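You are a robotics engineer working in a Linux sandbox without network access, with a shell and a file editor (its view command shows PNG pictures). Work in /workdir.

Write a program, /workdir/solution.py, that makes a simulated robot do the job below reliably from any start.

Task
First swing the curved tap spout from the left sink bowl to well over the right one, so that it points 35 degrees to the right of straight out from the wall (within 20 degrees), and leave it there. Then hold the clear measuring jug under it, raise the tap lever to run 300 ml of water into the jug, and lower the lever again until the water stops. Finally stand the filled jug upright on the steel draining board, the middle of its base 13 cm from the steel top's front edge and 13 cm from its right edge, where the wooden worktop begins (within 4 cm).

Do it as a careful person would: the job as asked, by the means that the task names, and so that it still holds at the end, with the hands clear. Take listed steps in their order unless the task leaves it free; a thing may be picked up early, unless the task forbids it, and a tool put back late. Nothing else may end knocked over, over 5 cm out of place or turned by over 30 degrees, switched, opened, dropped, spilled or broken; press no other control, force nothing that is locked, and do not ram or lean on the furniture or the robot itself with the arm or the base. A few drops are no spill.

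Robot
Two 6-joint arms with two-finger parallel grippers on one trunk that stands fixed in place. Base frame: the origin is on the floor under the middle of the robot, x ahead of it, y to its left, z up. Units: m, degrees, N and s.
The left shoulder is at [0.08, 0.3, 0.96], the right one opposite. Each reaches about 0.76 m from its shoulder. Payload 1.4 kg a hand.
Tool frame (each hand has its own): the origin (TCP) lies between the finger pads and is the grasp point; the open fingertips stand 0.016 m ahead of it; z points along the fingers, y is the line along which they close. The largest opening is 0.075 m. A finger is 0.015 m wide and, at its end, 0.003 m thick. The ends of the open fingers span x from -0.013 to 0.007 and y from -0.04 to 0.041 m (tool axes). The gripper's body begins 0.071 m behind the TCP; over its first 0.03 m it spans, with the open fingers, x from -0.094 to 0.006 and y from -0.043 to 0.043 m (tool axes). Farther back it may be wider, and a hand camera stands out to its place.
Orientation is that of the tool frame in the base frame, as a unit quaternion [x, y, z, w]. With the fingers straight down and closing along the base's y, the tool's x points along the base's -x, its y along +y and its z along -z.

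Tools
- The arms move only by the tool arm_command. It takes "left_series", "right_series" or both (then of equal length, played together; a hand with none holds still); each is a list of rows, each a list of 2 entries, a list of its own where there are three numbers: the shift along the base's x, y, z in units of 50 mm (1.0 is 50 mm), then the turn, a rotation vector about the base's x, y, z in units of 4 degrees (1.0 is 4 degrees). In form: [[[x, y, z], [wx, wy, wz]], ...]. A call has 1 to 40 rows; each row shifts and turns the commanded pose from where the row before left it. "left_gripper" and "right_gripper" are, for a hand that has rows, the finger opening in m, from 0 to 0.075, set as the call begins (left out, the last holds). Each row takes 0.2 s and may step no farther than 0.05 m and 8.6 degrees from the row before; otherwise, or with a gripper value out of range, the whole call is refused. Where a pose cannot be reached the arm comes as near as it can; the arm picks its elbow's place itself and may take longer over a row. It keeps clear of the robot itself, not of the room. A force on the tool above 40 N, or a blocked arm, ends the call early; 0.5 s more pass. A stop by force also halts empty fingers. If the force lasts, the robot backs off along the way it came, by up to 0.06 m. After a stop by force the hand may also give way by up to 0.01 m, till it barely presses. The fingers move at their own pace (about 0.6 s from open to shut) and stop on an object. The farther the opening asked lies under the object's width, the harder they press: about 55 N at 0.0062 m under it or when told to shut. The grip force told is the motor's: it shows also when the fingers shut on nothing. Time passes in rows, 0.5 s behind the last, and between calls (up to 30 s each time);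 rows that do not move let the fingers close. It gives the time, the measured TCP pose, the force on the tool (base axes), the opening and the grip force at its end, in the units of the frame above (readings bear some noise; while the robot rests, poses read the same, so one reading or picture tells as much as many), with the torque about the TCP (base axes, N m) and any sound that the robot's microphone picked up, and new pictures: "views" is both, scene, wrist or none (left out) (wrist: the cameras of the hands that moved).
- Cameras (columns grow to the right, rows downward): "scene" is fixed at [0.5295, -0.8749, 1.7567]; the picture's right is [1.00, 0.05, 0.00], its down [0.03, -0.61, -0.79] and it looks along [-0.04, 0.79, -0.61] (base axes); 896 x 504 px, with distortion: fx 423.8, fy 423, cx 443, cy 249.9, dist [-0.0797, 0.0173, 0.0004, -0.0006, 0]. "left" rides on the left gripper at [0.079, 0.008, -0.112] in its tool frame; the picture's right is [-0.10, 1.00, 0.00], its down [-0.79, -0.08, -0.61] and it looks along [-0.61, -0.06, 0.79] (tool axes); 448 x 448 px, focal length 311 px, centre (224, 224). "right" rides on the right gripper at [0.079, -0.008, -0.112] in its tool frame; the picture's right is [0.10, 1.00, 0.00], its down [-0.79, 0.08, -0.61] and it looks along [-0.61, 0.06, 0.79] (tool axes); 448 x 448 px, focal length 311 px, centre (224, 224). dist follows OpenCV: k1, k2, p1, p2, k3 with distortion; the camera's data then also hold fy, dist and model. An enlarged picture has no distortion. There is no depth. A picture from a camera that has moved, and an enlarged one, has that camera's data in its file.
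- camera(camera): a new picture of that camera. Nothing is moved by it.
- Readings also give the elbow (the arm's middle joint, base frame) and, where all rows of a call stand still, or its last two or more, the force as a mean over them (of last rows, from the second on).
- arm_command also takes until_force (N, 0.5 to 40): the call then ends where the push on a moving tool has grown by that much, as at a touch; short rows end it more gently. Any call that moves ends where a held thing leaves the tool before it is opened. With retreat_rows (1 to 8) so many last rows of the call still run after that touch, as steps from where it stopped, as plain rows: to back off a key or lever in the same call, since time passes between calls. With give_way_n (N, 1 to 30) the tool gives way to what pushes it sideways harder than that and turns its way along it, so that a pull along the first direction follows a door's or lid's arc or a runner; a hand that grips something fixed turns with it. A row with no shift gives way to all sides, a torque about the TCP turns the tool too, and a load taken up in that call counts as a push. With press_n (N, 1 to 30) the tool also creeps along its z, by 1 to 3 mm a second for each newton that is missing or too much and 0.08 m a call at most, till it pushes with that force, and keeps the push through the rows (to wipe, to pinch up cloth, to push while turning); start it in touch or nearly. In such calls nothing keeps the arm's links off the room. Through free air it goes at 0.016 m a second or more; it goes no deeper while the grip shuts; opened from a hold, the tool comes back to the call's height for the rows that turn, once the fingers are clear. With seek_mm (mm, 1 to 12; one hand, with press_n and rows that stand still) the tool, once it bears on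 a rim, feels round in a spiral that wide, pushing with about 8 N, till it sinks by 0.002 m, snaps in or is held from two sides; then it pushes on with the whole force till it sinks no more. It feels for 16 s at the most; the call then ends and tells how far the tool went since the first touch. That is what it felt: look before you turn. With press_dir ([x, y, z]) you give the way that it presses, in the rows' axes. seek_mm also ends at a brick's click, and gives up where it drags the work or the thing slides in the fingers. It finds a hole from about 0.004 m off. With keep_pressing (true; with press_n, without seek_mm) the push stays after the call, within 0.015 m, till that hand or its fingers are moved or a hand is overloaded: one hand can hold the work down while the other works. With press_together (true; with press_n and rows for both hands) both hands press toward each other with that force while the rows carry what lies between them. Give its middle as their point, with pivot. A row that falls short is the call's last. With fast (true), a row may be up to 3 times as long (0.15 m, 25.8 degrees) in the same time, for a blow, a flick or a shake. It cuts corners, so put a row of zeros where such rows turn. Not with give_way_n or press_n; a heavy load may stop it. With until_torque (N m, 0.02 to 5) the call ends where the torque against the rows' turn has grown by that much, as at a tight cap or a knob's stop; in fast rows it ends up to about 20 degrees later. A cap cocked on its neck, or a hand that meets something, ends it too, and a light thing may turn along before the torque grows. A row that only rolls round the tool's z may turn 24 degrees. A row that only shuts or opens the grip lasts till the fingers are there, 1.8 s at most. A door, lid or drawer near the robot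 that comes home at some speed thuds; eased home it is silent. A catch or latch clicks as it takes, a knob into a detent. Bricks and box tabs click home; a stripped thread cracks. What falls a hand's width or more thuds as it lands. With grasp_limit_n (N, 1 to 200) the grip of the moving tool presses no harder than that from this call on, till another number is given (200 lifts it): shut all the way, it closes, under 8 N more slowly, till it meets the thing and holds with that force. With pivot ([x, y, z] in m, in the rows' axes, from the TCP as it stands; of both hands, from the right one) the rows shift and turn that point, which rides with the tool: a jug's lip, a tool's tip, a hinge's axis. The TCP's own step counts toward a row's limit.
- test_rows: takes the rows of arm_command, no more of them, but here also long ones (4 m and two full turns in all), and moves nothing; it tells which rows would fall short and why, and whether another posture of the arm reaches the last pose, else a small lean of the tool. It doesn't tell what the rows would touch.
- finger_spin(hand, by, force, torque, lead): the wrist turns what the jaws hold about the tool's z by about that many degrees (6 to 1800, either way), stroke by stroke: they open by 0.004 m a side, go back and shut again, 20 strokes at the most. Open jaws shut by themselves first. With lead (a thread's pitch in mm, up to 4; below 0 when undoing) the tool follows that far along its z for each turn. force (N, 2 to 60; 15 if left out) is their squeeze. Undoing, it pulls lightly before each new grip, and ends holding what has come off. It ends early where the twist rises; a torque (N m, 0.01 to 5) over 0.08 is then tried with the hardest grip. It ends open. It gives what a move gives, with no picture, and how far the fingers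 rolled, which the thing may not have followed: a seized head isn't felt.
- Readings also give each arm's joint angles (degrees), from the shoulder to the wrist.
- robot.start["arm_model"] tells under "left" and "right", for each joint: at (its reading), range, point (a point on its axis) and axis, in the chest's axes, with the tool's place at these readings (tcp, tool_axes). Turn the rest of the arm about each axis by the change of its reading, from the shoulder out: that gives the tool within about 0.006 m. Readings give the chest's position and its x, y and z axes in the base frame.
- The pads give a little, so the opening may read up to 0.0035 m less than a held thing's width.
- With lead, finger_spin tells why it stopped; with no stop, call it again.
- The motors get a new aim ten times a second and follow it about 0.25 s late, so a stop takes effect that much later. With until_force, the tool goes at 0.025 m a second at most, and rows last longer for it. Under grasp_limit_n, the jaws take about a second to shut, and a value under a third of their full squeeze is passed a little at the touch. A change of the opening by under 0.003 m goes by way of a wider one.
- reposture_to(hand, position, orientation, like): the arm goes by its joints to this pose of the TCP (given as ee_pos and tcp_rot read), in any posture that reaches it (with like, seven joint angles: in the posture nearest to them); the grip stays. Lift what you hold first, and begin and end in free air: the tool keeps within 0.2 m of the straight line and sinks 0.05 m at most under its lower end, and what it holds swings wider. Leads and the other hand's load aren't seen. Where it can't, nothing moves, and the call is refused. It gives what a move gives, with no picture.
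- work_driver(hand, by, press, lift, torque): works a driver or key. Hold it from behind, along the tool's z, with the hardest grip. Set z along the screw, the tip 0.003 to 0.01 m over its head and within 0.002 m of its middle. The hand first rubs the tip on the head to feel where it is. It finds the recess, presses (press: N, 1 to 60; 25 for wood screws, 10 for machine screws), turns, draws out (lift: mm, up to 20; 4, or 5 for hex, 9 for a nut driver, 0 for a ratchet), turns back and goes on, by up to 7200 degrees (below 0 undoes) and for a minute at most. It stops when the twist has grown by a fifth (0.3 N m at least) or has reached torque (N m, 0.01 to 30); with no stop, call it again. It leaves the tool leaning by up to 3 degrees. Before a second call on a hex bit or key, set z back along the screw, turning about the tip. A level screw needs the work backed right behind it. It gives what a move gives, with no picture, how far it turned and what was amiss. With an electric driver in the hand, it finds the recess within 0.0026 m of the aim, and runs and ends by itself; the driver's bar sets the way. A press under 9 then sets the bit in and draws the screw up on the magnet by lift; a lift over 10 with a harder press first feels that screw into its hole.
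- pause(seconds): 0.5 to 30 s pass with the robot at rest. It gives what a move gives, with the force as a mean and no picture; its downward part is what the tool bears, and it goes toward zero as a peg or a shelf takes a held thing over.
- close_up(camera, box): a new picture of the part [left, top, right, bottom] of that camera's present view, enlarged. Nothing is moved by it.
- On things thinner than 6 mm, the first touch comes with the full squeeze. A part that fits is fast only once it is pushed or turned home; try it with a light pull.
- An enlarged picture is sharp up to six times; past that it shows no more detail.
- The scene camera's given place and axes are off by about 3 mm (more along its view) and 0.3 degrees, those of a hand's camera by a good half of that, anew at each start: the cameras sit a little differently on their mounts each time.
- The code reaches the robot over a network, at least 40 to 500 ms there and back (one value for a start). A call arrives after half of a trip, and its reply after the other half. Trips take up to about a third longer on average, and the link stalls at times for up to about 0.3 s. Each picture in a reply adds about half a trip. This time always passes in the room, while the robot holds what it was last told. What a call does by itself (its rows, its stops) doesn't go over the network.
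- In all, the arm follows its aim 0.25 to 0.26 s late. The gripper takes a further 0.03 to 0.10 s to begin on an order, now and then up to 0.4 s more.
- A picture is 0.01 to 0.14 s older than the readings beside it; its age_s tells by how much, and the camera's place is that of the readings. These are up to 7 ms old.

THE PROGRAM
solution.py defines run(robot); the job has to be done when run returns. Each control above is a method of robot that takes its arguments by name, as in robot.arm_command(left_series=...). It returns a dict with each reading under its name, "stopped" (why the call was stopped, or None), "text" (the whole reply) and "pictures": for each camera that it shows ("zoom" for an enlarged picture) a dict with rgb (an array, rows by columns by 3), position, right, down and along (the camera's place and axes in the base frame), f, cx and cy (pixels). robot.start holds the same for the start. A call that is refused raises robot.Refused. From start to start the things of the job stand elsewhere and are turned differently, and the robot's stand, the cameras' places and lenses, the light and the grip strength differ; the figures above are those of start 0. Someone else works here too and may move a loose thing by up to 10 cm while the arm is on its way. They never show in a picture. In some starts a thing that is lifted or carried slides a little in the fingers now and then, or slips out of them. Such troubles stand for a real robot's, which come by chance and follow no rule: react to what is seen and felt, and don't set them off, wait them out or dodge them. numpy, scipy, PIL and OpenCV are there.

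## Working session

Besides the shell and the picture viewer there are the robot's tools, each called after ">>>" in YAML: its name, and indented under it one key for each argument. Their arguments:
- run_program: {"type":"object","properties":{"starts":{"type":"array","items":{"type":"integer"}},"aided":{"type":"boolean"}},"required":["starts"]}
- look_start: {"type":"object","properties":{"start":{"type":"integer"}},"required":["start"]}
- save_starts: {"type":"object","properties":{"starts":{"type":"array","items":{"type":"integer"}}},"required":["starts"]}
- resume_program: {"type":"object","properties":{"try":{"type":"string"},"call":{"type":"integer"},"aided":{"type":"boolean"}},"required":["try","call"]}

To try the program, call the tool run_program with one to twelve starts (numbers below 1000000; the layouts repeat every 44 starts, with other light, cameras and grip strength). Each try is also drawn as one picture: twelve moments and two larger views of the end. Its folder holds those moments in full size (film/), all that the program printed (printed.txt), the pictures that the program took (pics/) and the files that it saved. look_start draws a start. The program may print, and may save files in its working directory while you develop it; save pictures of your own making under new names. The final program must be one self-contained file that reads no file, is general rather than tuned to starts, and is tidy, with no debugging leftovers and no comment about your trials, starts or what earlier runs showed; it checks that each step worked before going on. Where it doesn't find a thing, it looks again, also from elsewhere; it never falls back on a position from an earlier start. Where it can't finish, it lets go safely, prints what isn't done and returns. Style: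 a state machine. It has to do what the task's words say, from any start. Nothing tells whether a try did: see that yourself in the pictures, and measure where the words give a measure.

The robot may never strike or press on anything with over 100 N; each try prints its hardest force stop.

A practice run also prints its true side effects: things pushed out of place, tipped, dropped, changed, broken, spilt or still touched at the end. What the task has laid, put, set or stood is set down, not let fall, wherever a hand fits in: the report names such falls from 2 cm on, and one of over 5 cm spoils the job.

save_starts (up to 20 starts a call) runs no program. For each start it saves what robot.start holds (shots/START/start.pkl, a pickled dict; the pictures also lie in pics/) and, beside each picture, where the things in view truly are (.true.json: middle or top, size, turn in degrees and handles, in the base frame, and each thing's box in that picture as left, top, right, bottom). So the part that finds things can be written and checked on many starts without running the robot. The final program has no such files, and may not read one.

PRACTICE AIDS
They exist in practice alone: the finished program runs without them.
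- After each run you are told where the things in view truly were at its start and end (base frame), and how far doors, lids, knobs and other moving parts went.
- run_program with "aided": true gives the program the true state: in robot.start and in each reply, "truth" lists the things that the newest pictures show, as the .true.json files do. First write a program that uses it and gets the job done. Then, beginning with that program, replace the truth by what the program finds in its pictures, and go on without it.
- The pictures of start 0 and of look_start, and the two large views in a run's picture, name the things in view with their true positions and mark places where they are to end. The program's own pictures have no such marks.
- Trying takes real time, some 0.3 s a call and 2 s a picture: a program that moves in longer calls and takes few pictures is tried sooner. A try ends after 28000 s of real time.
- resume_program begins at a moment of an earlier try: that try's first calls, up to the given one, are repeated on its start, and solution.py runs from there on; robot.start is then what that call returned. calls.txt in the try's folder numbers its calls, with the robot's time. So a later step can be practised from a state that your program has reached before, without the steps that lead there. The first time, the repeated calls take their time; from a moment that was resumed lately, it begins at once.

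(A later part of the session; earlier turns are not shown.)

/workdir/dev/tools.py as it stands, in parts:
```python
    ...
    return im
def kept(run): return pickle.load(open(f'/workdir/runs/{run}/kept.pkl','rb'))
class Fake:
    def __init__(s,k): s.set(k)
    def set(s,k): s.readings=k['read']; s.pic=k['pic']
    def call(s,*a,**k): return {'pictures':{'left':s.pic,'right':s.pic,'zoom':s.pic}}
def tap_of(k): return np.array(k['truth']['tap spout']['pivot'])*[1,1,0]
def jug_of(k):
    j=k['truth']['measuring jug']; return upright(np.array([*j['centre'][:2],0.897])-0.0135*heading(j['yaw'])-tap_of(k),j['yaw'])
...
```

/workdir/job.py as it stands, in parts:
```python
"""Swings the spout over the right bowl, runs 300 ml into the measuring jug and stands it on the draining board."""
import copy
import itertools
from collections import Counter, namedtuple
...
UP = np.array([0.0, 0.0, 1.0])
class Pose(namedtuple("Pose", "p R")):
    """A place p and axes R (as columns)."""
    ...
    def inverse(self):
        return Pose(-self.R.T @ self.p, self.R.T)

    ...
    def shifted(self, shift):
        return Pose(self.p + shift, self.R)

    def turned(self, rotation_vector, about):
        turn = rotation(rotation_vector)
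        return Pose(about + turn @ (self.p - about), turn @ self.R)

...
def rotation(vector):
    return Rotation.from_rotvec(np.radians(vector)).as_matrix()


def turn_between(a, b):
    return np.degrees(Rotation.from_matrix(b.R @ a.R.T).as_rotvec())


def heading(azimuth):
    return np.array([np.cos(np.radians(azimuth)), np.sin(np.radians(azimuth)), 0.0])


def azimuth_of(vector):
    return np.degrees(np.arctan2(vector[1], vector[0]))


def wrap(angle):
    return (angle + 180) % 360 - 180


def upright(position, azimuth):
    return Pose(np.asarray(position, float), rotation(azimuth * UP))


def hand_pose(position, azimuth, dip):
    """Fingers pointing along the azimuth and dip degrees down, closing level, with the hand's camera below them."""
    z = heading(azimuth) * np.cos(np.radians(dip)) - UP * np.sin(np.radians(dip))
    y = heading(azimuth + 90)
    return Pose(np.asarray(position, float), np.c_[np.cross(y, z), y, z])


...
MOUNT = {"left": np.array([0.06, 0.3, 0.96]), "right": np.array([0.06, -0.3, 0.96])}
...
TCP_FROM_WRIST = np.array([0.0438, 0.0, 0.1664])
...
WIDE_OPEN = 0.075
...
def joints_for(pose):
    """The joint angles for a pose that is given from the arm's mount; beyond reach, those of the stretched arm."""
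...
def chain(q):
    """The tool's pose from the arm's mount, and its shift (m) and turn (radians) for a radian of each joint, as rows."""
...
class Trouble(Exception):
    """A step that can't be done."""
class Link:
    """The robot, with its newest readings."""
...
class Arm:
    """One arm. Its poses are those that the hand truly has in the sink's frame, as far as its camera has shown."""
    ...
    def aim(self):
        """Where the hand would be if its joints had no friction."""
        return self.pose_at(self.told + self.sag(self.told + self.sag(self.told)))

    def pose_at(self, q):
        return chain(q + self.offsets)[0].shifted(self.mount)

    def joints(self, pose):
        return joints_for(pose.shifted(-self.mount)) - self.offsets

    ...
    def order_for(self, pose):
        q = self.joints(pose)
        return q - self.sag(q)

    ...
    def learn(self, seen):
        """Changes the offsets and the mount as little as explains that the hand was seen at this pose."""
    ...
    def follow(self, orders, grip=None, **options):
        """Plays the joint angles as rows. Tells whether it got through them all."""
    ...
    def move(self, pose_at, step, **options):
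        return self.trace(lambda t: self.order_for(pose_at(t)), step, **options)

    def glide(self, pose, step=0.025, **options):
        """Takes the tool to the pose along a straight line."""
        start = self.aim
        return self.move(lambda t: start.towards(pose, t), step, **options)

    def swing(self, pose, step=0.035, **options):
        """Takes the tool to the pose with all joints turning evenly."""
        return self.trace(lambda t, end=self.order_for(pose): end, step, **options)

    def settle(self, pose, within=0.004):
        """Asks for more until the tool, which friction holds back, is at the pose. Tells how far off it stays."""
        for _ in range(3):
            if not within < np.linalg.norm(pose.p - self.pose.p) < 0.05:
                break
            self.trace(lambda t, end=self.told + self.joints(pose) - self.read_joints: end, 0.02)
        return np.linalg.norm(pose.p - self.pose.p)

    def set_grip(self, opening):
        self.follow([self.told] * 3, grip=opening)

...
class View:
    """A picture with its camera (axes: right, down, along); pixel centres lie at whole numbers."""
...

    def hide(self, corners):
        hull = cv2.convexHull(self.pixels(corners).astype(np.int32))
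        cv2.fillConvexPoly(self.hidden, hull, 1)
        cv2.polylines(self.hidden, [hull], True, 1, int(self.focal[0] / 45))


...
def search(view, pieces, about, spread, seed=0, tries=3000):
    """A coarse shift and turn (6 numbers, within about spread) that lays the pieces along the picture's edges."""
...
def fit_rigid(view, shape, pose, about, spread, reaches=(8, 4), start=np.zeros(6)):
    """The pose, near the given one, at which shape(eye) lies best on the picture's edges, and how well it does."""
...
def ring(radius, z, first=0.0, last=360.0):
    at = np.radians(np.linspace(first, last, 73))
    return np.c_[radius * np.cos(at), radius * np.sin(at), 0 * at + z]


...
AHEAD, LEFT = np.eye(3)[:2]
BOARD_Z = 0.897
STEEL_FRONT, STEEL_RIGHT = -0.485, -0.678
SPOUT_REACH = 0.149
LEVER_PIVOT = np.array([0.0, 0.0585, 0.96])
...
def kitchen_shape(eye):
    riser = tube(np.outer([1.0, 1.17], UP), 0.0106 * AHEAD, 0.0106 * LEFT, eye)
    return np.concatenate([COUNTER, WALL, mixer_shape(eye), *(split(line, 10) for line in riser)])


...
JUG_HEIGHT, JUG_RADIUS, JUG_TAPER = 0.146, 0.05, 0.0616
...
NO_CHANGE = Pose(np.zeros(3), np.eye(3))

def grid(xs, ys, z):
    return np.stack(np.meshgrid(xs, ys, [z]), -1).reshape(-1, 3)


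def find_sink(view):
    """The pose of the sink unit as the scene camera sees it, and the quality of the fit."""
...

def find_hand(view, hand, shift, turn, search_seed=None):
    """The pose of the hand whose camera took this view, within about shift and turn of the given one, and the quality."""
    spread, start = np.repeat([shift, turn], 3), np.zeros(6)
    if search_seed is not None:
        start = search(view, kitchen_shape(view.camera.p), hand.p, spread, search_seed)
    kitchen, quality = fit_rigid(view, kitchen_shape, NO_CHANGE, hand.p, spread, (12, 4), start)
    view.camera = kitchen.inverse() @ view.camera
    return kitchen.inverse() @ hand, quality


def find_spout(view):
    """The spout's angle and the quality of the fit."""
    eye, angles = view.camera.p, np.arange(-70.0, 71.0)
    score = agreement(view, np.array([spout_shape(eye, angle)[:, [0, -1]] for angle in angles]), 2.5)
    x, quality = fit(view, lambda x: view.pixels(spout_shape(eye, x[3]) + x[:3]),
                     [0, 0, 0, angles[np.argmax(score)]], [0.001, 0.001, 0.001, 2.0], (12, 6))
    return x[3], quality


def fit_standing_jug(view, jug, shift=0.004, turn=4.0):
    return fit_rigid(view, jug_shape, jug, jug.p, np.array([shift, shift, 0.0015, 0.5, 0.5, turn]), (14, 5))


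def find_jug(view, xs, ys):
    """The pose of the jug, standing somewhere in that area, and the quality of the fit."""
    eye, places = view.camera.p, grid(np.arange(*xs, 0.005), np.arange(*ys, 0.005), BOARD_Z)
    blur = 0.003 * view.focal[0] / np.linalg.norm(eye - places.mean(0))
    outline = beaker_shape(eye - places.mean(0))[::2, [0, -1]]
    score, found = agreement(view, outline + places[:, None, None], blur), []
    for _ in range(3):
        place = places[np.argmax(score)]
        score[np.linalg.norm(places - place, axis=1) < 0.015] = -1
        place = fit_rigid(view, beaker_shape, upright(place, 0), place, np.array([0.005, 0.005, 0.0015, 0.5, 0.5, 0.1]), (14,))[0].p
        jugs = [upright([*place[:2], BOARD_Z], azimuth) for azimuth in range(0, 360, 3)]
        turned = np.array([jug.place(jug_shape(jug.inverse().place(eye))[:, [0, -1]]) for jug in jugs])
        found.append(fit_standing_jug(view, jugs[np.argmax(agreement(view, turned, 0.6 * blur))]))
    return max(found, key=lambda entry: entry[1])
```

```bash
cd /workdir && python3 - <<'E'
s=open('/workdir/src/30_vision.py').read()
a=s.index('def find_hand('); b=s.index('def find_spout(')
s=s[:a]+'''def find_kitchen(view, hand, shift, turn, searches):
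    """Where a hand's camera sees the kitchen, if the hand is within about shift and turn of its place, and the quality."""
    spread = np.repeat([shift, turn], 3)
    starts = [np.zeros(6), *(search(view, kitchen_shape(view.camera.p), hand, spread, seed) for seed in range(searches))]
    return best_of(fit_rigid(view, kitchen_shape, NO_CHANGE, hand, spread, (12, 4), start) for start in starts)


'''+s[b:]
s=s.replace('''def grid(xs''','''def best_of(findings):
    return max(findings, key=lambda finding: finding[1])


def grid(xs''')
s=s.replace("    return max(found, key=lambda entry: entry[1])","    return best_of(found)")
s=s.replace('''    def hide(self''','''    def box(self, points):
        """A square part of the picture that holds the points, as far as they are in it."""
        pixels = np.clip(self.pixels(points), 0, self.size)
        side = int(np.clip(np.ptp(pixels, axis=0).max(), 75, self.size.min()))
        corner = np.clip((pixels.min(0) + pixels.max(0) - side) / 2, 0, self.size - side).astype(int)
        return [*corner.tolist(), *(corner + side).tolist()]

    def hide(self''')
s=s.replace('''def fit_standing_jug(''','''def fit_held_jug(view, jug, hand):
    return fit_rigid(view, jug_shape, jug, hand, np.repeat([0.003, 1.5], 3), (14, 5))


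def fit_standing_jug(''')
open('/workdir/src/30_vision.py','w').write(s)
E
cat > src/40_job.py <<'E'


# ---------------------------------------------------------------- the job

GOAL = np.array([STEEL_FRONT + 0.13, STEEL_RIGHT + 0.13, BOARD_Z])
BOARD = (-0.48, -0.06), (-0.74, -0.34)
SPOUT_ANGLE, VOLUME = 35.0, 300.0
JUG_WEIGHT = 1.8
HANDLE_GRIP = hand_pose([0.0645, 0.0, 0.085], 180, 22)
CARRY_HEIGHT = 0.028
KITCHEN_SEEN, SPOUT_SEEN, JUG_SEEN = 0.16, 0.12, 0.11
MOST_VISITS = 8


class Job:
    """A state machine: each state does one step, checks it and returns the state that follows."""

    def __init__(self, robot):
        self.link = Link(robot)
        self.visits = Counter()
        self.spout = self.jug = self.held = None
        self.volume = 0.0
        self.filled = False

    def run(self):
        state = self.locate_sink
        while state:
            self.visits[state] += 1
            if self.visits[state] > MOST_VISITS:
                raise Trouble(f"tried {state.__name__} too often")
            state = state()

    def note(self, *words):
        pass

    # ---- looking

    def look(self, arm, searches=0, shift=0.006, turn=1.2):
        """A picture of the hand's camera. The kitchen in it tells the arm where its hand truly is."""
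        view, hand = arm.view(), arm.pose
        kitchen, quality = find_kitchen(view, hand.p, shift, turn, searches)
        if quality < KITCHEN_SEEN + 0.04 and not searches:
            kitchen, quality = find_kitchen(view, hand.p, 1.5 * shift, 1.5 * turn, 1)
        view.placed = quality > KITCHEN_SEEN
        if view.placed:
            view.camera = kitchen.inverse() @ view.camera
            arm.learn(kitchen.inverse() @ hand)
        self.note("look", arm.side, round(quality, 2), (1000 * (arm.pose.p - hand.p)).round(), turn_between(hand, arm.pose).round(1))
        return view

    def scene_view(self, points):
        picture = self.link.call("close_up", camera="scene", box=self.scene.box(points))["pictures"]["zoom"]
        return View(picture, self.to_sink)

    def look_at_held_jug(self):
        """Measures anew how the jug sits in the fingers. Returns the picture."""
        arm = self.jug_arm
        view = self.look(arm)
        jug, quality = fit_held_jug(view, arm.pose @ self.held, arm.pose.p)
        self.note("held", round(quality, 2), (1000 * (jug.inverse() @ arm.pose).p).round(), turn_between(HANDLE_GRIP, jug.inverse() @ arm.pose).round(1))
        if quality > JUG_SEEN:
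            self.held = arm.pose.inverse() @ jug
        return view

    # ---- planning

    def rest_pose(self, arm, azimuth=0.0, dip=35.0):
        return hand_pose(arm.mount + 0.33 * heading(azimuth) + 0.2 * UP, azimuth, dip)

    def out_of_sight_pose(self, rank):
        """A resting pose of the jug's arm that leaves the scene camera a clear view of the board."""
        arm, board = self.jug_arm, np.array([np.mean(BOARD[0]), np.mean(BOARD[1]), 1.0])
        sight = board + np.outer(np.linspace(0, 1, 30), self.scene.camera.p - board)
        poses = [self.rest_pose(arm, azimuth) for azimuth in (40, 0, -35, -70)]
        poses.sort(key=lambda pose: -min(np.linalg.norm(sight - pose.place([0, 0, z]), axis=1).min() for z in (0, -0.2)))
        return poses[rank % 2]

    def outlet(self, angle, z):
        return z * UP - SPOUT_REACH * heading(angle)

    def handle_ease(self, jug):
        arm, grip = self.jug_arm, jug @ HANDLE_GRIP
        back = grip.shifted(0.07 * jug.R[:, 0])
        off_worktop = back.place(-TCP_FROM_WRIST)[1] - (STEEL_RIGHT - 0.14)
        sideways = abs(arm.joints(back)[4])
        return min(arm.ease(grip), arm.ease(back), arm.ease(back.shifted(0.13 * UP)), 400 * off_worktop, 75 - sideways)

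    def plan_turn(self, jug):
        """A pinch on the rim, and where to stand the jug with it so that its handle faces the arm, or more nearly so."""
        arm, places = self.jug_arm, []
        for x, y, off in itertools.product((-0.33, -0.27, -0.21), (-0.45, -0.53), range(-110, 111, 10)):
            spot = np.array([x, y, BOARD_Z])
            place = upright(spot, arm.bearing(spot) + 180 + off)
            ease = self.handle_ease(place)
            places.append((min(ease, 20) if ease > 12 else -abs(off) / 4, place))
        places.sort(key=lambda entry: -entry[0])
        best, best_score = None, -np.inf
        for dip, side, at in itertools.product((50, 40, 32), (1, -1), [*range(50, 141, 15), *range(-50, -141, -15)]):
            pinch = hand_pose(0.057 * heading(at) + 0.133 * UP, at + 90 * side, dip)

            def room(where):
                return min(arm.ease(where @ pinch), arm.ease((where @ pinch).shifted(0.07 * UP)))

            if room(jug) < 6:
                continue
            for merit, place in places:
                turn = azimuth_of((place @ pinch).R[:, 2]) - azimuth_of((jug @ pinch).R[:, 2])
                score = merit + 0.3 * dip - 0.03 * abs(turn) - 15 * np.linalg.norm(place.p - jug.p)
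                if score > best_score and room(place) >= 6:
                    best, best_score = (pinch, place, turn), score
        if best is None:
            raise Trouble("the jug stands out of reach")
        return best

    # ---- states: getting ready

    def locate_sink(self):
        picture = self.link.call("camera", camera="scene")["pictures"]["scene"]
        sink, quality = find_sink(View(picture, NO_CHANGE))
        self.note("sink", round(quality, 2), sink.p.round(3))
        if quality < 0.12:
            return self.locate_sink
        self.to_sink = sink.inverse()
        self.scene = View(picture, self.to_sink)
        middle = np.array([-0.2, -0.2, BOARD_Z])
        self.tap_arm, self.jug_arm = (Arm(self.link, side, sink.place(middle) - middle) for side in ("left", "right"))
        return self.place_hands

    def place_hands(self):
        """Raises each hand to face the tap and finds out where it truly is."""
        for arm in self.tap_arm, self.jug_arm:
            for more, dip in (0, 35), (-12, 27), (12, 42), (0, 20):
                arm.swing(self.rest_pose(arm, 0.6 * arm.bearing(0 * UP) + more, dip), grip=WIDE_OPEN)
                if self.look(arm, 3, 0.015, 3.5).placed:
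                    break
            else:
                raise Trouble(f"the {arm.side} camera doesn't show the kitchen")
        return self.check_spout

    # ---- states: the spout

    def check_spout(self):
        arm, retries = self.tap_arm, self.visits[self.check_spout] - self.visits[self.swing_spout] - 1
        bearing = arm.bearing(0 * UP) + (0, 8, -8)[retries % 3]
        arm.swing(hand_pose(1.15 * UP - 0.31 * heading(bearing), bearing, -5))
        angle, quality = find_spout(self.look(arm))
        self.note("spout", round(angle, 1), round(quality, 2))
        if quality < SPOUT_SEEN:
            return self.check_spout
        self.spout = angle
        return self.seek_jug if abs(angle - SPOUT_ANGLE) < 8 else self.swing_spout

    def swing_spout(self):
        """Puts the open fingers astride the spout's mouth and pushes it round."""
        arm, way = self.tap_arm, np.sign(SPOUT_ANGLE - self.spout)

        def astride(angle, pushing=0.0, back=0.0):
            outlet = self.outlet(angle, 1.176)
            bearing = arm.bearing(outlet)
            pose = hand_pose(outlet, bearing + np.clip(angle - bearing, -10, 20), -10)
            return pose.shifted(pose.R @ [0, -0.026 * way * pushing, 0.01 - back])

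        first, last = self.spout, SPOUT_ANGLE + 6 * way
        arm.glide(astride(first, back=0.09))
        self.look(arm)
        arm.glide(astride(first))
        arm.glide(astride(first, 1))
        arm.move(lambda t: astride(first + t * (last - first), 1), 0.015)
        arm.glide(astride(SPOUT_ANGLE))
        arm.glide(astride(SPOUT_ANGLE, back=0.1))
        return self.check_spout

    # ---- states: getting hold of the jug

    def seek_jug(self):
        """Looks over the whole board with the scene camera."""
        self.jug_arm.swing(self.out_of_sight_pose(self.visits[self.seek_jug] - 1), grip=WIDE_OPEN)
        view = self.scene_view(np.r_[grid(*BOARD, BOARD_Z), grid(*BOARD, BOARD_Z + JUG_HEIGHT)])
        self.jug, quality = find_jug(view, *BOARD)
        self.note("scene jug", round(quality, 2), self.jug.p.round(3), round(azimuth_of(self.jug.R[:, 0])))
        return self.inspect_jug

    def inspect_jug(self):
        """Looks at the jug from close by, where it was last seen."""
        arm, (x, y, _) = self.jug_arm, self.jug.p
        bearing, distance = arm.bearing(self.jug.p), np.hypot(*(self.jug.p - arm.mount)[:2])
        arm.swing(hand_pose((arm.mount + max(distance - 0.14, 0.22) * heading(bearing)) * [1, 1, 0] + 1.13 * UP, bearing, 55))
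        view = self.look(arm)
        jug, quality = best_of([fit_standing_jug(view, self.jug), find_jug(view, (x - 0.12, x + 0.12), (y - 0.12, y + 0.12))])
        self.note("wrist jug", round(quality, 2), jug.p.round(3), round(azimuth_of(jug.R[:, 0])))
        if quality < JUG_SEEN:
            return self.seek_jug
        moved, self.jug = np.linalg.norm(jug.p - self.jug.p), jug
        if moved > 0.03:
            return self.inspect_jug
        return self.take_jug if self.handle_ease(jug) > 8 else self.turn_jug

    def jug_in_place(self):
        jug, quality = fit_standing_jug(self.look(self.jug_arm), self.jug)
        self.note("in place", round(quality, 2), jug.p.round(3), round(azimuth_of(jug.R[:, 0])))
        if quality > JUG_SEEN:
            self.jug = jug
        return quality > JUG_SEEN

    def turn_jug(self):
        """Pinches the rim and turns the jug so that its handle can be reached."""
        arm = self.jug_arm
        pinch, place, turn = self.plan_turn(self.jug)
        self.note("turn", round(turn), place.p, round(azimuth_of(place.R[:, 0])), "dip", round(np.degrees(np.arcsin(-pinch.R[2, 2]))))
        arm.swing((self.jug @ pinch).shifted(0.07 * UP), grip=0.055)
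        if not self.jug_in_place():
            return self.inspect_jug
        jug, azimuth = self.jug, azimuth_of(self.jug.R[:, 0])
        turn += wrap(azimuth_of(place.R[:, 0]) - azimuth - turn)
        arm.glide((jug @ pinch).shifted(0.04 * UP))
        arm.glide(jug @ pinch, 0.015)
        arm.settle(jug @ pinch)
        arm.set_grip(0.0)
        if arm.gap > 0.002:
            def lifted(t):
                return upright(jug.p + t * (place.p - jug.p) + 0.015 * UP, azimuth + t * turn) @ pinch

            arm.load = JUG_WEIGHT, pinch.inverse().place(0.07 * UP)
            if arm.glide(lifted(0), 0.01) and arm.move(lifted, 0.025):
                arm.load = None
                arm.glide(place @ pinch, 0.008)
            arm.load, self.jug = None, upright([*(arm.pose @ pinch.inverse()).p[:2], BOARD_Z], azimuth + turn)
        arm.set_grip(0.045)
        arm.glide(arm.pose.shifted(0.08 * UP), 0.015)
        arm.set_grip(WIDE_OPEN)
        return self.inspect_jug

    def take_jug(self):
        """Takes the handle deep between the fingers."""
        arm = self.jug_arm

        def before_handle(back, up=0.0):
            return (self.jug @ HANDLE_GRIP).shifted(back * self.jug.R[:, 0] + up * UP)

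        arm.swing(before_handle(0.07, 0.13), grip=WIDE_OPEN)
        arm.glide(before_handle(0.07))
        if not self.jug_in_place():
            arm.glide(before_handle(0.07, 0.13))
            return self.inspect_jug
        arm.glide(before_handle(0.06))
        arm.glide(before_handle(0), 0.012)
        arm.settle(before_handle(0))
        arm.set_grip(0.0)
        self.held = arm.pose.inverse() @ self.jug.shifted(-0.008 * self.jug.R[:, 0])
        if not self.holding:
            return self.let_go
        self.look_at_held_jug()
        self.bear()
        jug = arm.pose @ self.held
        self.carry(upright([*jug.p[:2], BOARD_Z + CARRY_HEIGHT], azimuth_of(jug.R[:, 0])), 0.01)
        if not self.holding:
            return self.let_go
        return self.stand_jug if self.filled else self.hold_under_spout

    @property
    def holding(self):
        return self.held is not None and 0.012 < self.jug_arm.gap < 0.026

    def bear(self):
        self.jug_arm.load = JUG_WEIGHT + 0.00981 * self.volume, self.held.place(0.05 * UP)

    def carry(self, jug, step=0.02):
        return self.jug_arm.glide(jug @ self.held.inverse(), step)

    def let_go(self):
        """Opens the hand and draws it back from the handle."""
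        arm = self.jug_arm
        jug, arm.load, self.held = arm.pose @ self.held, None, None
        self.jug = upright([*jug.p[:2], BOARD_Z], azimuth_of(jug.R[:, 0]))
        arm.set_grip(WIDE_OPEN)
        back = arm.aim.shifted(0.07 * self.jug.R[:, 0])
        arm.glide(back, 0.012)
        self.jug_in_place()
        arm.glide(back.shifted(0.13 * UP))
        return self.check_jug if self.filled else self.inspect_jug

    # ---- states: filling

    def under_spout(self):
        """The jug under the spout's mouth, or as near to that as the arm reaches."""
        arm, spot = self.jug_arm, self.outlet(self.spout, 0.895) - 0.006 * LEFT
        bearing = arm.bearing(spot)
        for short in np.arange(0, 0.032, 0.002):
            jug = upright(spot - short * heading(bearing), bearing + 180)
            jug = jug.turned(-min(8, 400 * short) * heading(bearing + 90), jug.p + JUG_HEIGHT * UP)
            if arm.ease(jug @ self.held.inverse()) > 6:
                break
        return jug

    def over_bowl(self):
        spot = self.outlet(self.spout, BOARD_Z + CARRY_HEIGHT)
        bearing = self.jug_arm.bearing(spot)
        return upright(spot - 0.07 * heading(bearing), bearing + 180)

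    def hold_under_spout(self):
        arm = self.jug_arm
        self.look_at_held_jug()
        self.carry(self.over_bowl())
        self.look_at_held_jug()
        for _ in range(3):
            self.carry(self.under_spout(), 0.012)
            arm.settle(self.under_spout() @ self.held.inverse())
            self.look_at_held_jug()
            miss = (arm.pose @ self.held).p - self.under_spout().p
            self.note("under", (1000 * miss).round(), self.stream_offset())
            if np.linalg.norm(miss) < 0.008:
                break
        return self.grip_lever

    def stream_offset(self):
        """How far from the middle of the jug's mouth the water would fall."""
        mouth = (self.jug_arm.pose @ self.held).place(JUG_HEIGHT * UP)
        return np.hypot(*(mouth - self.outlet(self.spout, 0.0))[:2])

    def at_lever(self, back=0.0, up=0.0):
        pin = LEVER_PIVOT + 0.056 * UP
        grip = hand_pose(pin, self.tap_arm.bearing(pin), 2)
        return grip.shifted((0.005 - back) * grip.R[:, 2] + up * UP)

    def grip_lever(self):
        arm = self.tap_arm
        arm.swing(self.at_lever(0.24, 0.08), grip=0.05)
        arm.glide(self.at_lever(0.16, 0.04))
        self.look(arm)
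        arm.glide(self.at_lever(0.07, 0.01))
        self.look(arm)
        arm.glide(self.at_lever(), 0.012)
        arm.settle(self.at_lever())
        arm.set_grip(0.0)
        self.on_lever = arm.aim
        return self.fill if 0.005 < arm.gap < 0.014 else self.leave_lever

    def run_water(self, angle, rows):
        """Raises the lever, keeps it there for so many rows and lowers it to its stop, all in one call."""
        angles = [angle / 3, 2 * angle / 3, *[angle] * rows, angle - 8, angle - 16, -6, -6, -3]
        self.tap_arm.follow([self.tap_arm.order_for(self.on_lever.turned(-a * AHEAD, LEVER_PIVOT)) for a in angles])

    def water_view(self):
        arm = self.jug_arm
        whole = arm.view()
        return arm.view(whole.box((arm.pose @ self.held).place(np.r_[ring(0.064, -0.006), ring(0.064, 0.07)])))

    def fill(self):
        self.water_view()
        for angle, rows in (16, 6), (16, 6), (16, 6), (16, 3), (12, 3), (12, 1):
            self.run_water(angle, rows)
            self.link.call("pause", seconds=1.0)
            self.water_view()
        self.volume, self.filled = 300.0, True
        return self.leave_lever

    def leave_lever(self):
        arm = self.tap_arm
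        arm.set_grip(0.05)
        arm.glide(self.at_lever(0.07, 0.01), 0.012)
        self.look(arm)
        arm.glide(self.at_lever(0.24, 0.08))
        arm.swing(self.rest_pose(arm, 10))
        return self.leave_spout if self.filled else self.grip_lever

    # ---- states: standing the jug

    def leave_spout(self):
        self.look_at_held_jug()
        self.bear()
        self.carry(self.over_bowl(), 0.012)
        self.jug_arm.settle(self.over_bowl() @ self.held.inverse(), 0.008)
        return self.stand_jug

    def stand_jug(self):
        arm = self.jug_arm
        jug = max((upright(GOAL, arm.bearing(GOAL) + 180 + off) for off in sorted(range(-50, 51, 5), key=abs)),
                  key=lambda place: min(self.handle_ease(place), 25))
        self.look_at_held_jug()
        self.carry(jug.shifted(CARRY_HEIGHT * UP))
        self.look_at_held_jug()
        self.carry(jug.shifted(0.015 * UP), 0.01)
        arm.load = None
        self.carry(jug, 0.005)
        return self.let_go

    def check_jug(self):
        self.jug_arm.swing(self.out_of_sight_pose(0))
        view = self.scene_view(GOAL + np.r_[ring(0.11, 0.0), ring(0.11, JUG_HEIGHT)])
        self.note("final", self.jug.p - GOAL)
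        return None


def run(robot):
    Job(robot).run()
E
python3 - <<'E'
s=open('/workdir/src/10_geometry.py').read().replace('import copy\n','')
open('/workdir/src/10_geometry.py','w').write(s)
E
python3 build.py
cat > dev/harness.py <<'E'
import os; os.environ['OMP_NUM_THREADS']='1'; os.environ['OPENBLAS_NUM_THREADS']='1'
import sys,pickle,time,traceback
sys.path.insert(0,'/workdir')
import numpy as np, job
from job import *
cv2.setNumThreads(1); np.set_printoptions(suppress=True,linewidth=200)
def where(depth=2):
    fr=sys._getframe(depth); names=[]
    while fr and fr.f_code.co_name!='run':
        if fr.f_code.co_name not in('call','follow','trace','move','<lambda>','<module>','<genexpr>','wrapped'): names.append(fr.f_code.co_name)
        fr=fr.f_back
    return '/'.join(names[::-1])
class Proxy:
    """logs every call; hides the truth from the program"""
    limit=420
    def __init__(s,robot):
        s.r=robot; s.start=robot.start; s.Refused=robot.Refused; s.f=open('log.txt','w'); s.n=0; s.truth={}; s.job=None; s.kept=[]; s.note(robot.start); s.t0=time.time(); s.read={}
    def log(s,*a): print(*a,file=s.f,flush=True)
    def note(s,r):
        for t in r.get('truth',[]) or []: s.truth[t['name']]=t
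    def tr(s):
        T=s.truth
        if 'measuring jug' not in T or 'tap spout' not in T: return ''
        j=T['measuring jug']; o=np.array(T['tap spout']['pivot']); p=np.array(j['centre'])-o-0.0135*heading(j['yaw'])
        return f"TRUE jug {p[:2].round(3)} yaw {j.get('yaw')} tilt {j.get('tilt')} foot {j.get('foot_top_z',[0])[0]} "+' '.join(f"{k[4:]} {v.get('now')}" for k,v in T.items() if k.startswith('tap'))
    def __getattr__(s,name):
        def call(**k):
            if s.n>s.limit or time.time()-s.t0>2400: s.log('HARNESS LIMIT'); raise SystemExit('harness limit')
            try: r=getattr(s.r,name)(**k)
            except s.Refused as e: s.log('REFUSED',name,e); raise
            s.n+=1; s.note(r); tag=where(); J=s.job
            if 'left_ee_pos' in r: s.read={a:b for a,b in r.items() if a.startswith(('left_','right_'))}
            if name=='arm_command':
                for h in('left','right'):
                    if h+'_series' in k:
                        arm=[a for a in(J.tap_arm,J.jug_arm) if a.side==h][0]; aim=chain(arm.told)[0].shifted(MOUNT[h])
                        for sh,tu in k[h+'_series']: aim=Pose(aim.p+0.05*np.array(sh),rotation(4*np.array(tu))@aim.R)
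                        P=Pose(np.array(r[h+'_ee_pos']),Rotation.from_quat(r[h+'_tcp_rot']).as_matrix()); K=arm.pose_at(joints_for(P.shifted(-MOUNT[h])))
                        extra={a:b for a,b in r.items() if not a.startswith(('left_','right_','chest')) and 'allow a turn' not in a and a not in('text','pictures','truth','t','stopped','stops so far')}
                        s.log(f"#{s.n} t={r['t']:.1f} {tag} {h[0]} at={np.round(K.p,3)} err={np.round((P.p-aim.p)*1000).astype(int)} rot={np.round(turn_between(aim,P),1)} F={r[h+'_wrist_force']} gap={r[h+'_finger_gap']}",r['stopped'] or '',extra or '')
            else:
                s.log(f"#{s.n} {tag} {name}",s.tr() if 'pictures' in r and r['pictures'] else '')
                for cam,pic in (r.get('pictures') or {}).items():
                    pic=dict(pic); pic['png']=cv2.imencode('.png',pic.pop('rgb'))[1]
                    st={a.side:(a.mount,a.offsets) for a in(getattr(J,'tap_arm',None),getattr(J,'jug_arm',None)) if a}
                    s.kept.append(dict(tag=tag,cam=k.get('camera'),zoom=cam=='zoom',pic=pic,truth=dict(s.truth),read=s.read,n=s.n,arms=st,held=getattr(J,'held',None),jug=getattr(J,'jug',None),volume=getattr(J,'volume',None),to_sink=getattr(J,'to_sink',None)))
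            return r
        return call
def run(robot,cls=Job):
    p=Proxy(robot); j=p.job=cls(p); j.note=lambda *a:p.log('     >',*a)
    try: j.run()
    except Exception: p.log(traceback.format_exc()); print(traceback.format_exc()[-300:])
    finally: pickle.dump(p.kept,open('kept.pkl','wb')); p.log('real',round(time.time()-p.t0),'cpu',round(time.process_time()))
E
cat > solution.py <<'E'
import sys; sys.path.insert(0,'/workdir/dev')
from harness import run
E
python3 - <<'E'
s=open('/workdir/dev/tools.py').read()
s=s.replace("def kept(run): return pickle.load(open(f'/workdir/runs/{run}/kept.pkl','rb'))","""def kept(run):
    K=pickle.load(open(f'/workdir/runs/{run}/kept.pkl','rb'))
    for k in K:
        if 'png' in k['pic']: k['pic']['rgb']=cv2.imdecode(k['pic'].pop('png'),1)
    return K
def arm_of(k,side=None):
    side=side or k['cam']; a=Arm(Fake(k),side,np.zeros(3)); a.mount,a.offsets=k['arms'][side]; return a""")
open('/workdir/dev/tools.py','w').write(s)
E
python3 -c "import sys; sys.path.insert(0,'dev'); import harness"
```

```text
(no output)
```

>>> run_program:
  starts: [1,7,10,15]
  aided: true

```text
start 1: the program ran to its end; ended at 245 s after 107 calls; force stops 0; side effects: jug is still touched; picture: runs/016_start1/film.png
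truly, at the start (base frame, m): tap spout middle [0.753, 0.364, 1.173], turned to -45.0 degrees (shut 35.0, open -45.0); measuring jug middle [0.469, -0.202, 0.969], turned 77.0 degrees; steel draining board top [0.515, -0.17, 0.897], turned -90.0 degrees; power button middle [0.331, -0.363, 0.79], slid to -0.0 (shut 0.0, open 0.002)
truly, at the end (base frame, m): tap spout middle [0.751, 0.293, 1.173], turned to 41.4 degrees (shut 35.0, open -45.0); measuring jug middle [0.614, 0.169, 0.857], turned -141.0 degrees; steel draining board top [0.515, -0.17, 0.897], turned -90.0 degrees; tap lever middle [0.791, 0.387, 1.007], turned to -0.0 degrees (shut 0.0, open 32.0); tap mixer knob middle [0.79, 0.393, 0.96], turned to -1.1 degrees (shut 0.0, open 60.0); dish soap bottle middle [0.895, 0.324, 0.984], turned -52.0 degrees; dish soap bottle middle [0.863, 0.264, 0.987], turned -43.0 degrees; bottle cap middle [0.895, 0.324, 1.064], turned -52.0 degrees; bottle cap middle [0.863, 0.264, 1.07], turned -43.0 degrees; sponge cloth middle [0.797, -0.071, 0.899]; scouring sponge middle [0.857, -0.047, 0.924]
truly, parts that move: tap spout turns from 35 (shut) to -45 (open) degrees: -45 at the start, -45 to 41.4 on the way, 41.4 at the end; power button slides from 0 (shut) to 2 (open) mm: -0 at the start, -0 to -0 on the way, -0 at the end; tap lever turns from 0 (shut) to 32 (open) degrees: 0 at the start, 0 to 0 on the way, -0 at the end; tap mixer knob turns from 0 (shut) to 60 (open) degrees: 0 at the start, -1.1 to 0 on the way, -1.1 at the end
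.r,name)(**k)
           ~~~~~~~~~~~~~~~~~^^^^^
           ~~~~~~~~~~~~^^
Refused: row 9 steps farther than a row can; nothing moved

start 7: the program ran to its end; ended at 198 s after 101 calls; force stops 0; side effects: none; picture: runs/016_start7/film.png
truly, at the start (base frame, m): tap spout middle [0.753, 0.164, 1.173], turned to -45.0 degrees (shut 35.0, open -45.0); measuring jug middle [0.455, -0.401, 0.969], turned -150.0 degrees; steel draining board top [0.515, -0.37, 0.897], turned -90.0 degrees; power button middle [0.331, -0.564, 0.79], slid to -0.0 (shut 0.0, open 0.002)
truly, at the end (base frame, m): tap spout middle [0.75, 0.095, 1.173], turned to 39.1 degrees (shut 35.0, open -45.0); measuring jug middle [0.423, -0.417, 0.969], turned -166.0 degrees; steel draining board top [0.515, -0.37, 0.897], turned -90.0 degrees
truly, parts that move: tap spout turns from 35 (shut) to -45 (open) degrees: -45 at the start, -45 to 39.1 on the way, 39.1 at the end; power button slides from 0 (shut) to 2 (open) mm: -0 at the start, -0 to -0 on the way, -0 at the end; tap lever turns from 0 (shut) to 32 (open) degrees: 0 at the start, 0 to 0.1 on the way, -0 at the end; tap mixer knob turns from 0 (shut) to 60 (open) degrees: 0 at the start, -0.9 to 0 on the way, -0.4 at the end

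start 10: the program ran to its end; ended at 253 s after 114 calls; force stops 0; side effects: none; picture: runs/016_start10/film.png
truly, at the start (base frame, m): tap spout middle [0.753, 0.164, 1.173], turned to -45.0 degrees (shut 35.0, open -45.0); measuring jug middle [0.488, -0.409, 0.969], turned -4.0 degrees; steel draining board top [0.515, -0.37, 0.897], turned -90.0 degrees; power button middle [0.331, -0.564, 0.79], slid to -0.0 (shut 0.0, open 0.002)
truly, at the end (base frame, m): tap spout middle [0.75, 0.095, 1.173], turned to 38.9 degrees (shut 35.0, open -45.0); measuring jug middle [0.424, -0.41, 0.969], turned 133.0 degrees; steel draining board top [0.515, -0.37, 0.897], turned -90.0 degrees
truly, parts that move: tap spout turns from 35 (shut) to -45 (open) degrees: -45 at the start, -45 to 38.9 on the way, 38.9 at the end; power button slides from 0 (shut) to 2 (open) mm: -0 at the start, -0 to -0 on the way, -0 at the end; tap lever turns from 0 (shut) to 32 (open) degrees: 0 at the start, 0 to 0 on the way, -0 at the end; tap mixer knob turns from 0 (shut) to 60 (open) degrees: 0 at the start, -2 to 0 on the way, -1.5 at the end

start 15: the program ran to its end; ended at 218 s after 104 calls; force stops 0; side effects: none; picture: runs/016_start15/film.png
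truly, at the start (base frame, m): tap spout middle [0.753, 0.364, 1.173], turned to -45.0 degrees (shut 35.0, open -45.0); measuring jug middle [0.403, -0.216, 0.969], turned -110.0 degrees; steel draining board top [0.515, -0.17, 0.897], turned -90.0 degrees; power button middle [0.331, -0.363, 0.79], slid to -0.0 (shut 0.0, open 0.002); tumbler middle [0.52, -0.61, 0.946], turned -90.0 degrees; mug middle [0.48, -0.77, 0.947], turned 150.0 degrees
truly, at the end (base frame, m): tap spout middle [0.75, 0.295, 1.173], turned to 39.3 degrees (shut 35.0, open -45.0); measuring jug middle [0.424, -0.22, 0.969], turned 168.0 degrees; steel draining board top [0.515, -0.17, 0.897], turned -90.0 degrees; mug middle [0.48, -0.77, 0.947], turned 150.0 degrees; tumbler middle [0.52, -0.61, 0.946], turned -90.0 degrees; tap lever middle [0.791, 0.387, 1.007], turned to -0.0 degrees (shut 0.0, open 32.0)
truly, parts that move: tap spout turns from 35 (shut) to -45 (open) degrees: -45 at the start, -45 to 39.3 on the way, 39.3 at the end; power button slides from 0 (shut) to 2 (open) mm: -0 at the start, -0 to -0 on the way, -0 at the end; tap lever turns from 0 (shut) to 32 (open) degrees: 0 at the start, 0 to 0.1 on the way, -0 at the end; tap mixer knob turns from 0 (shut) to 60 (open) degrees: 0 at the start, -1.7 to 0 on the way, -1.2 at the end
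```

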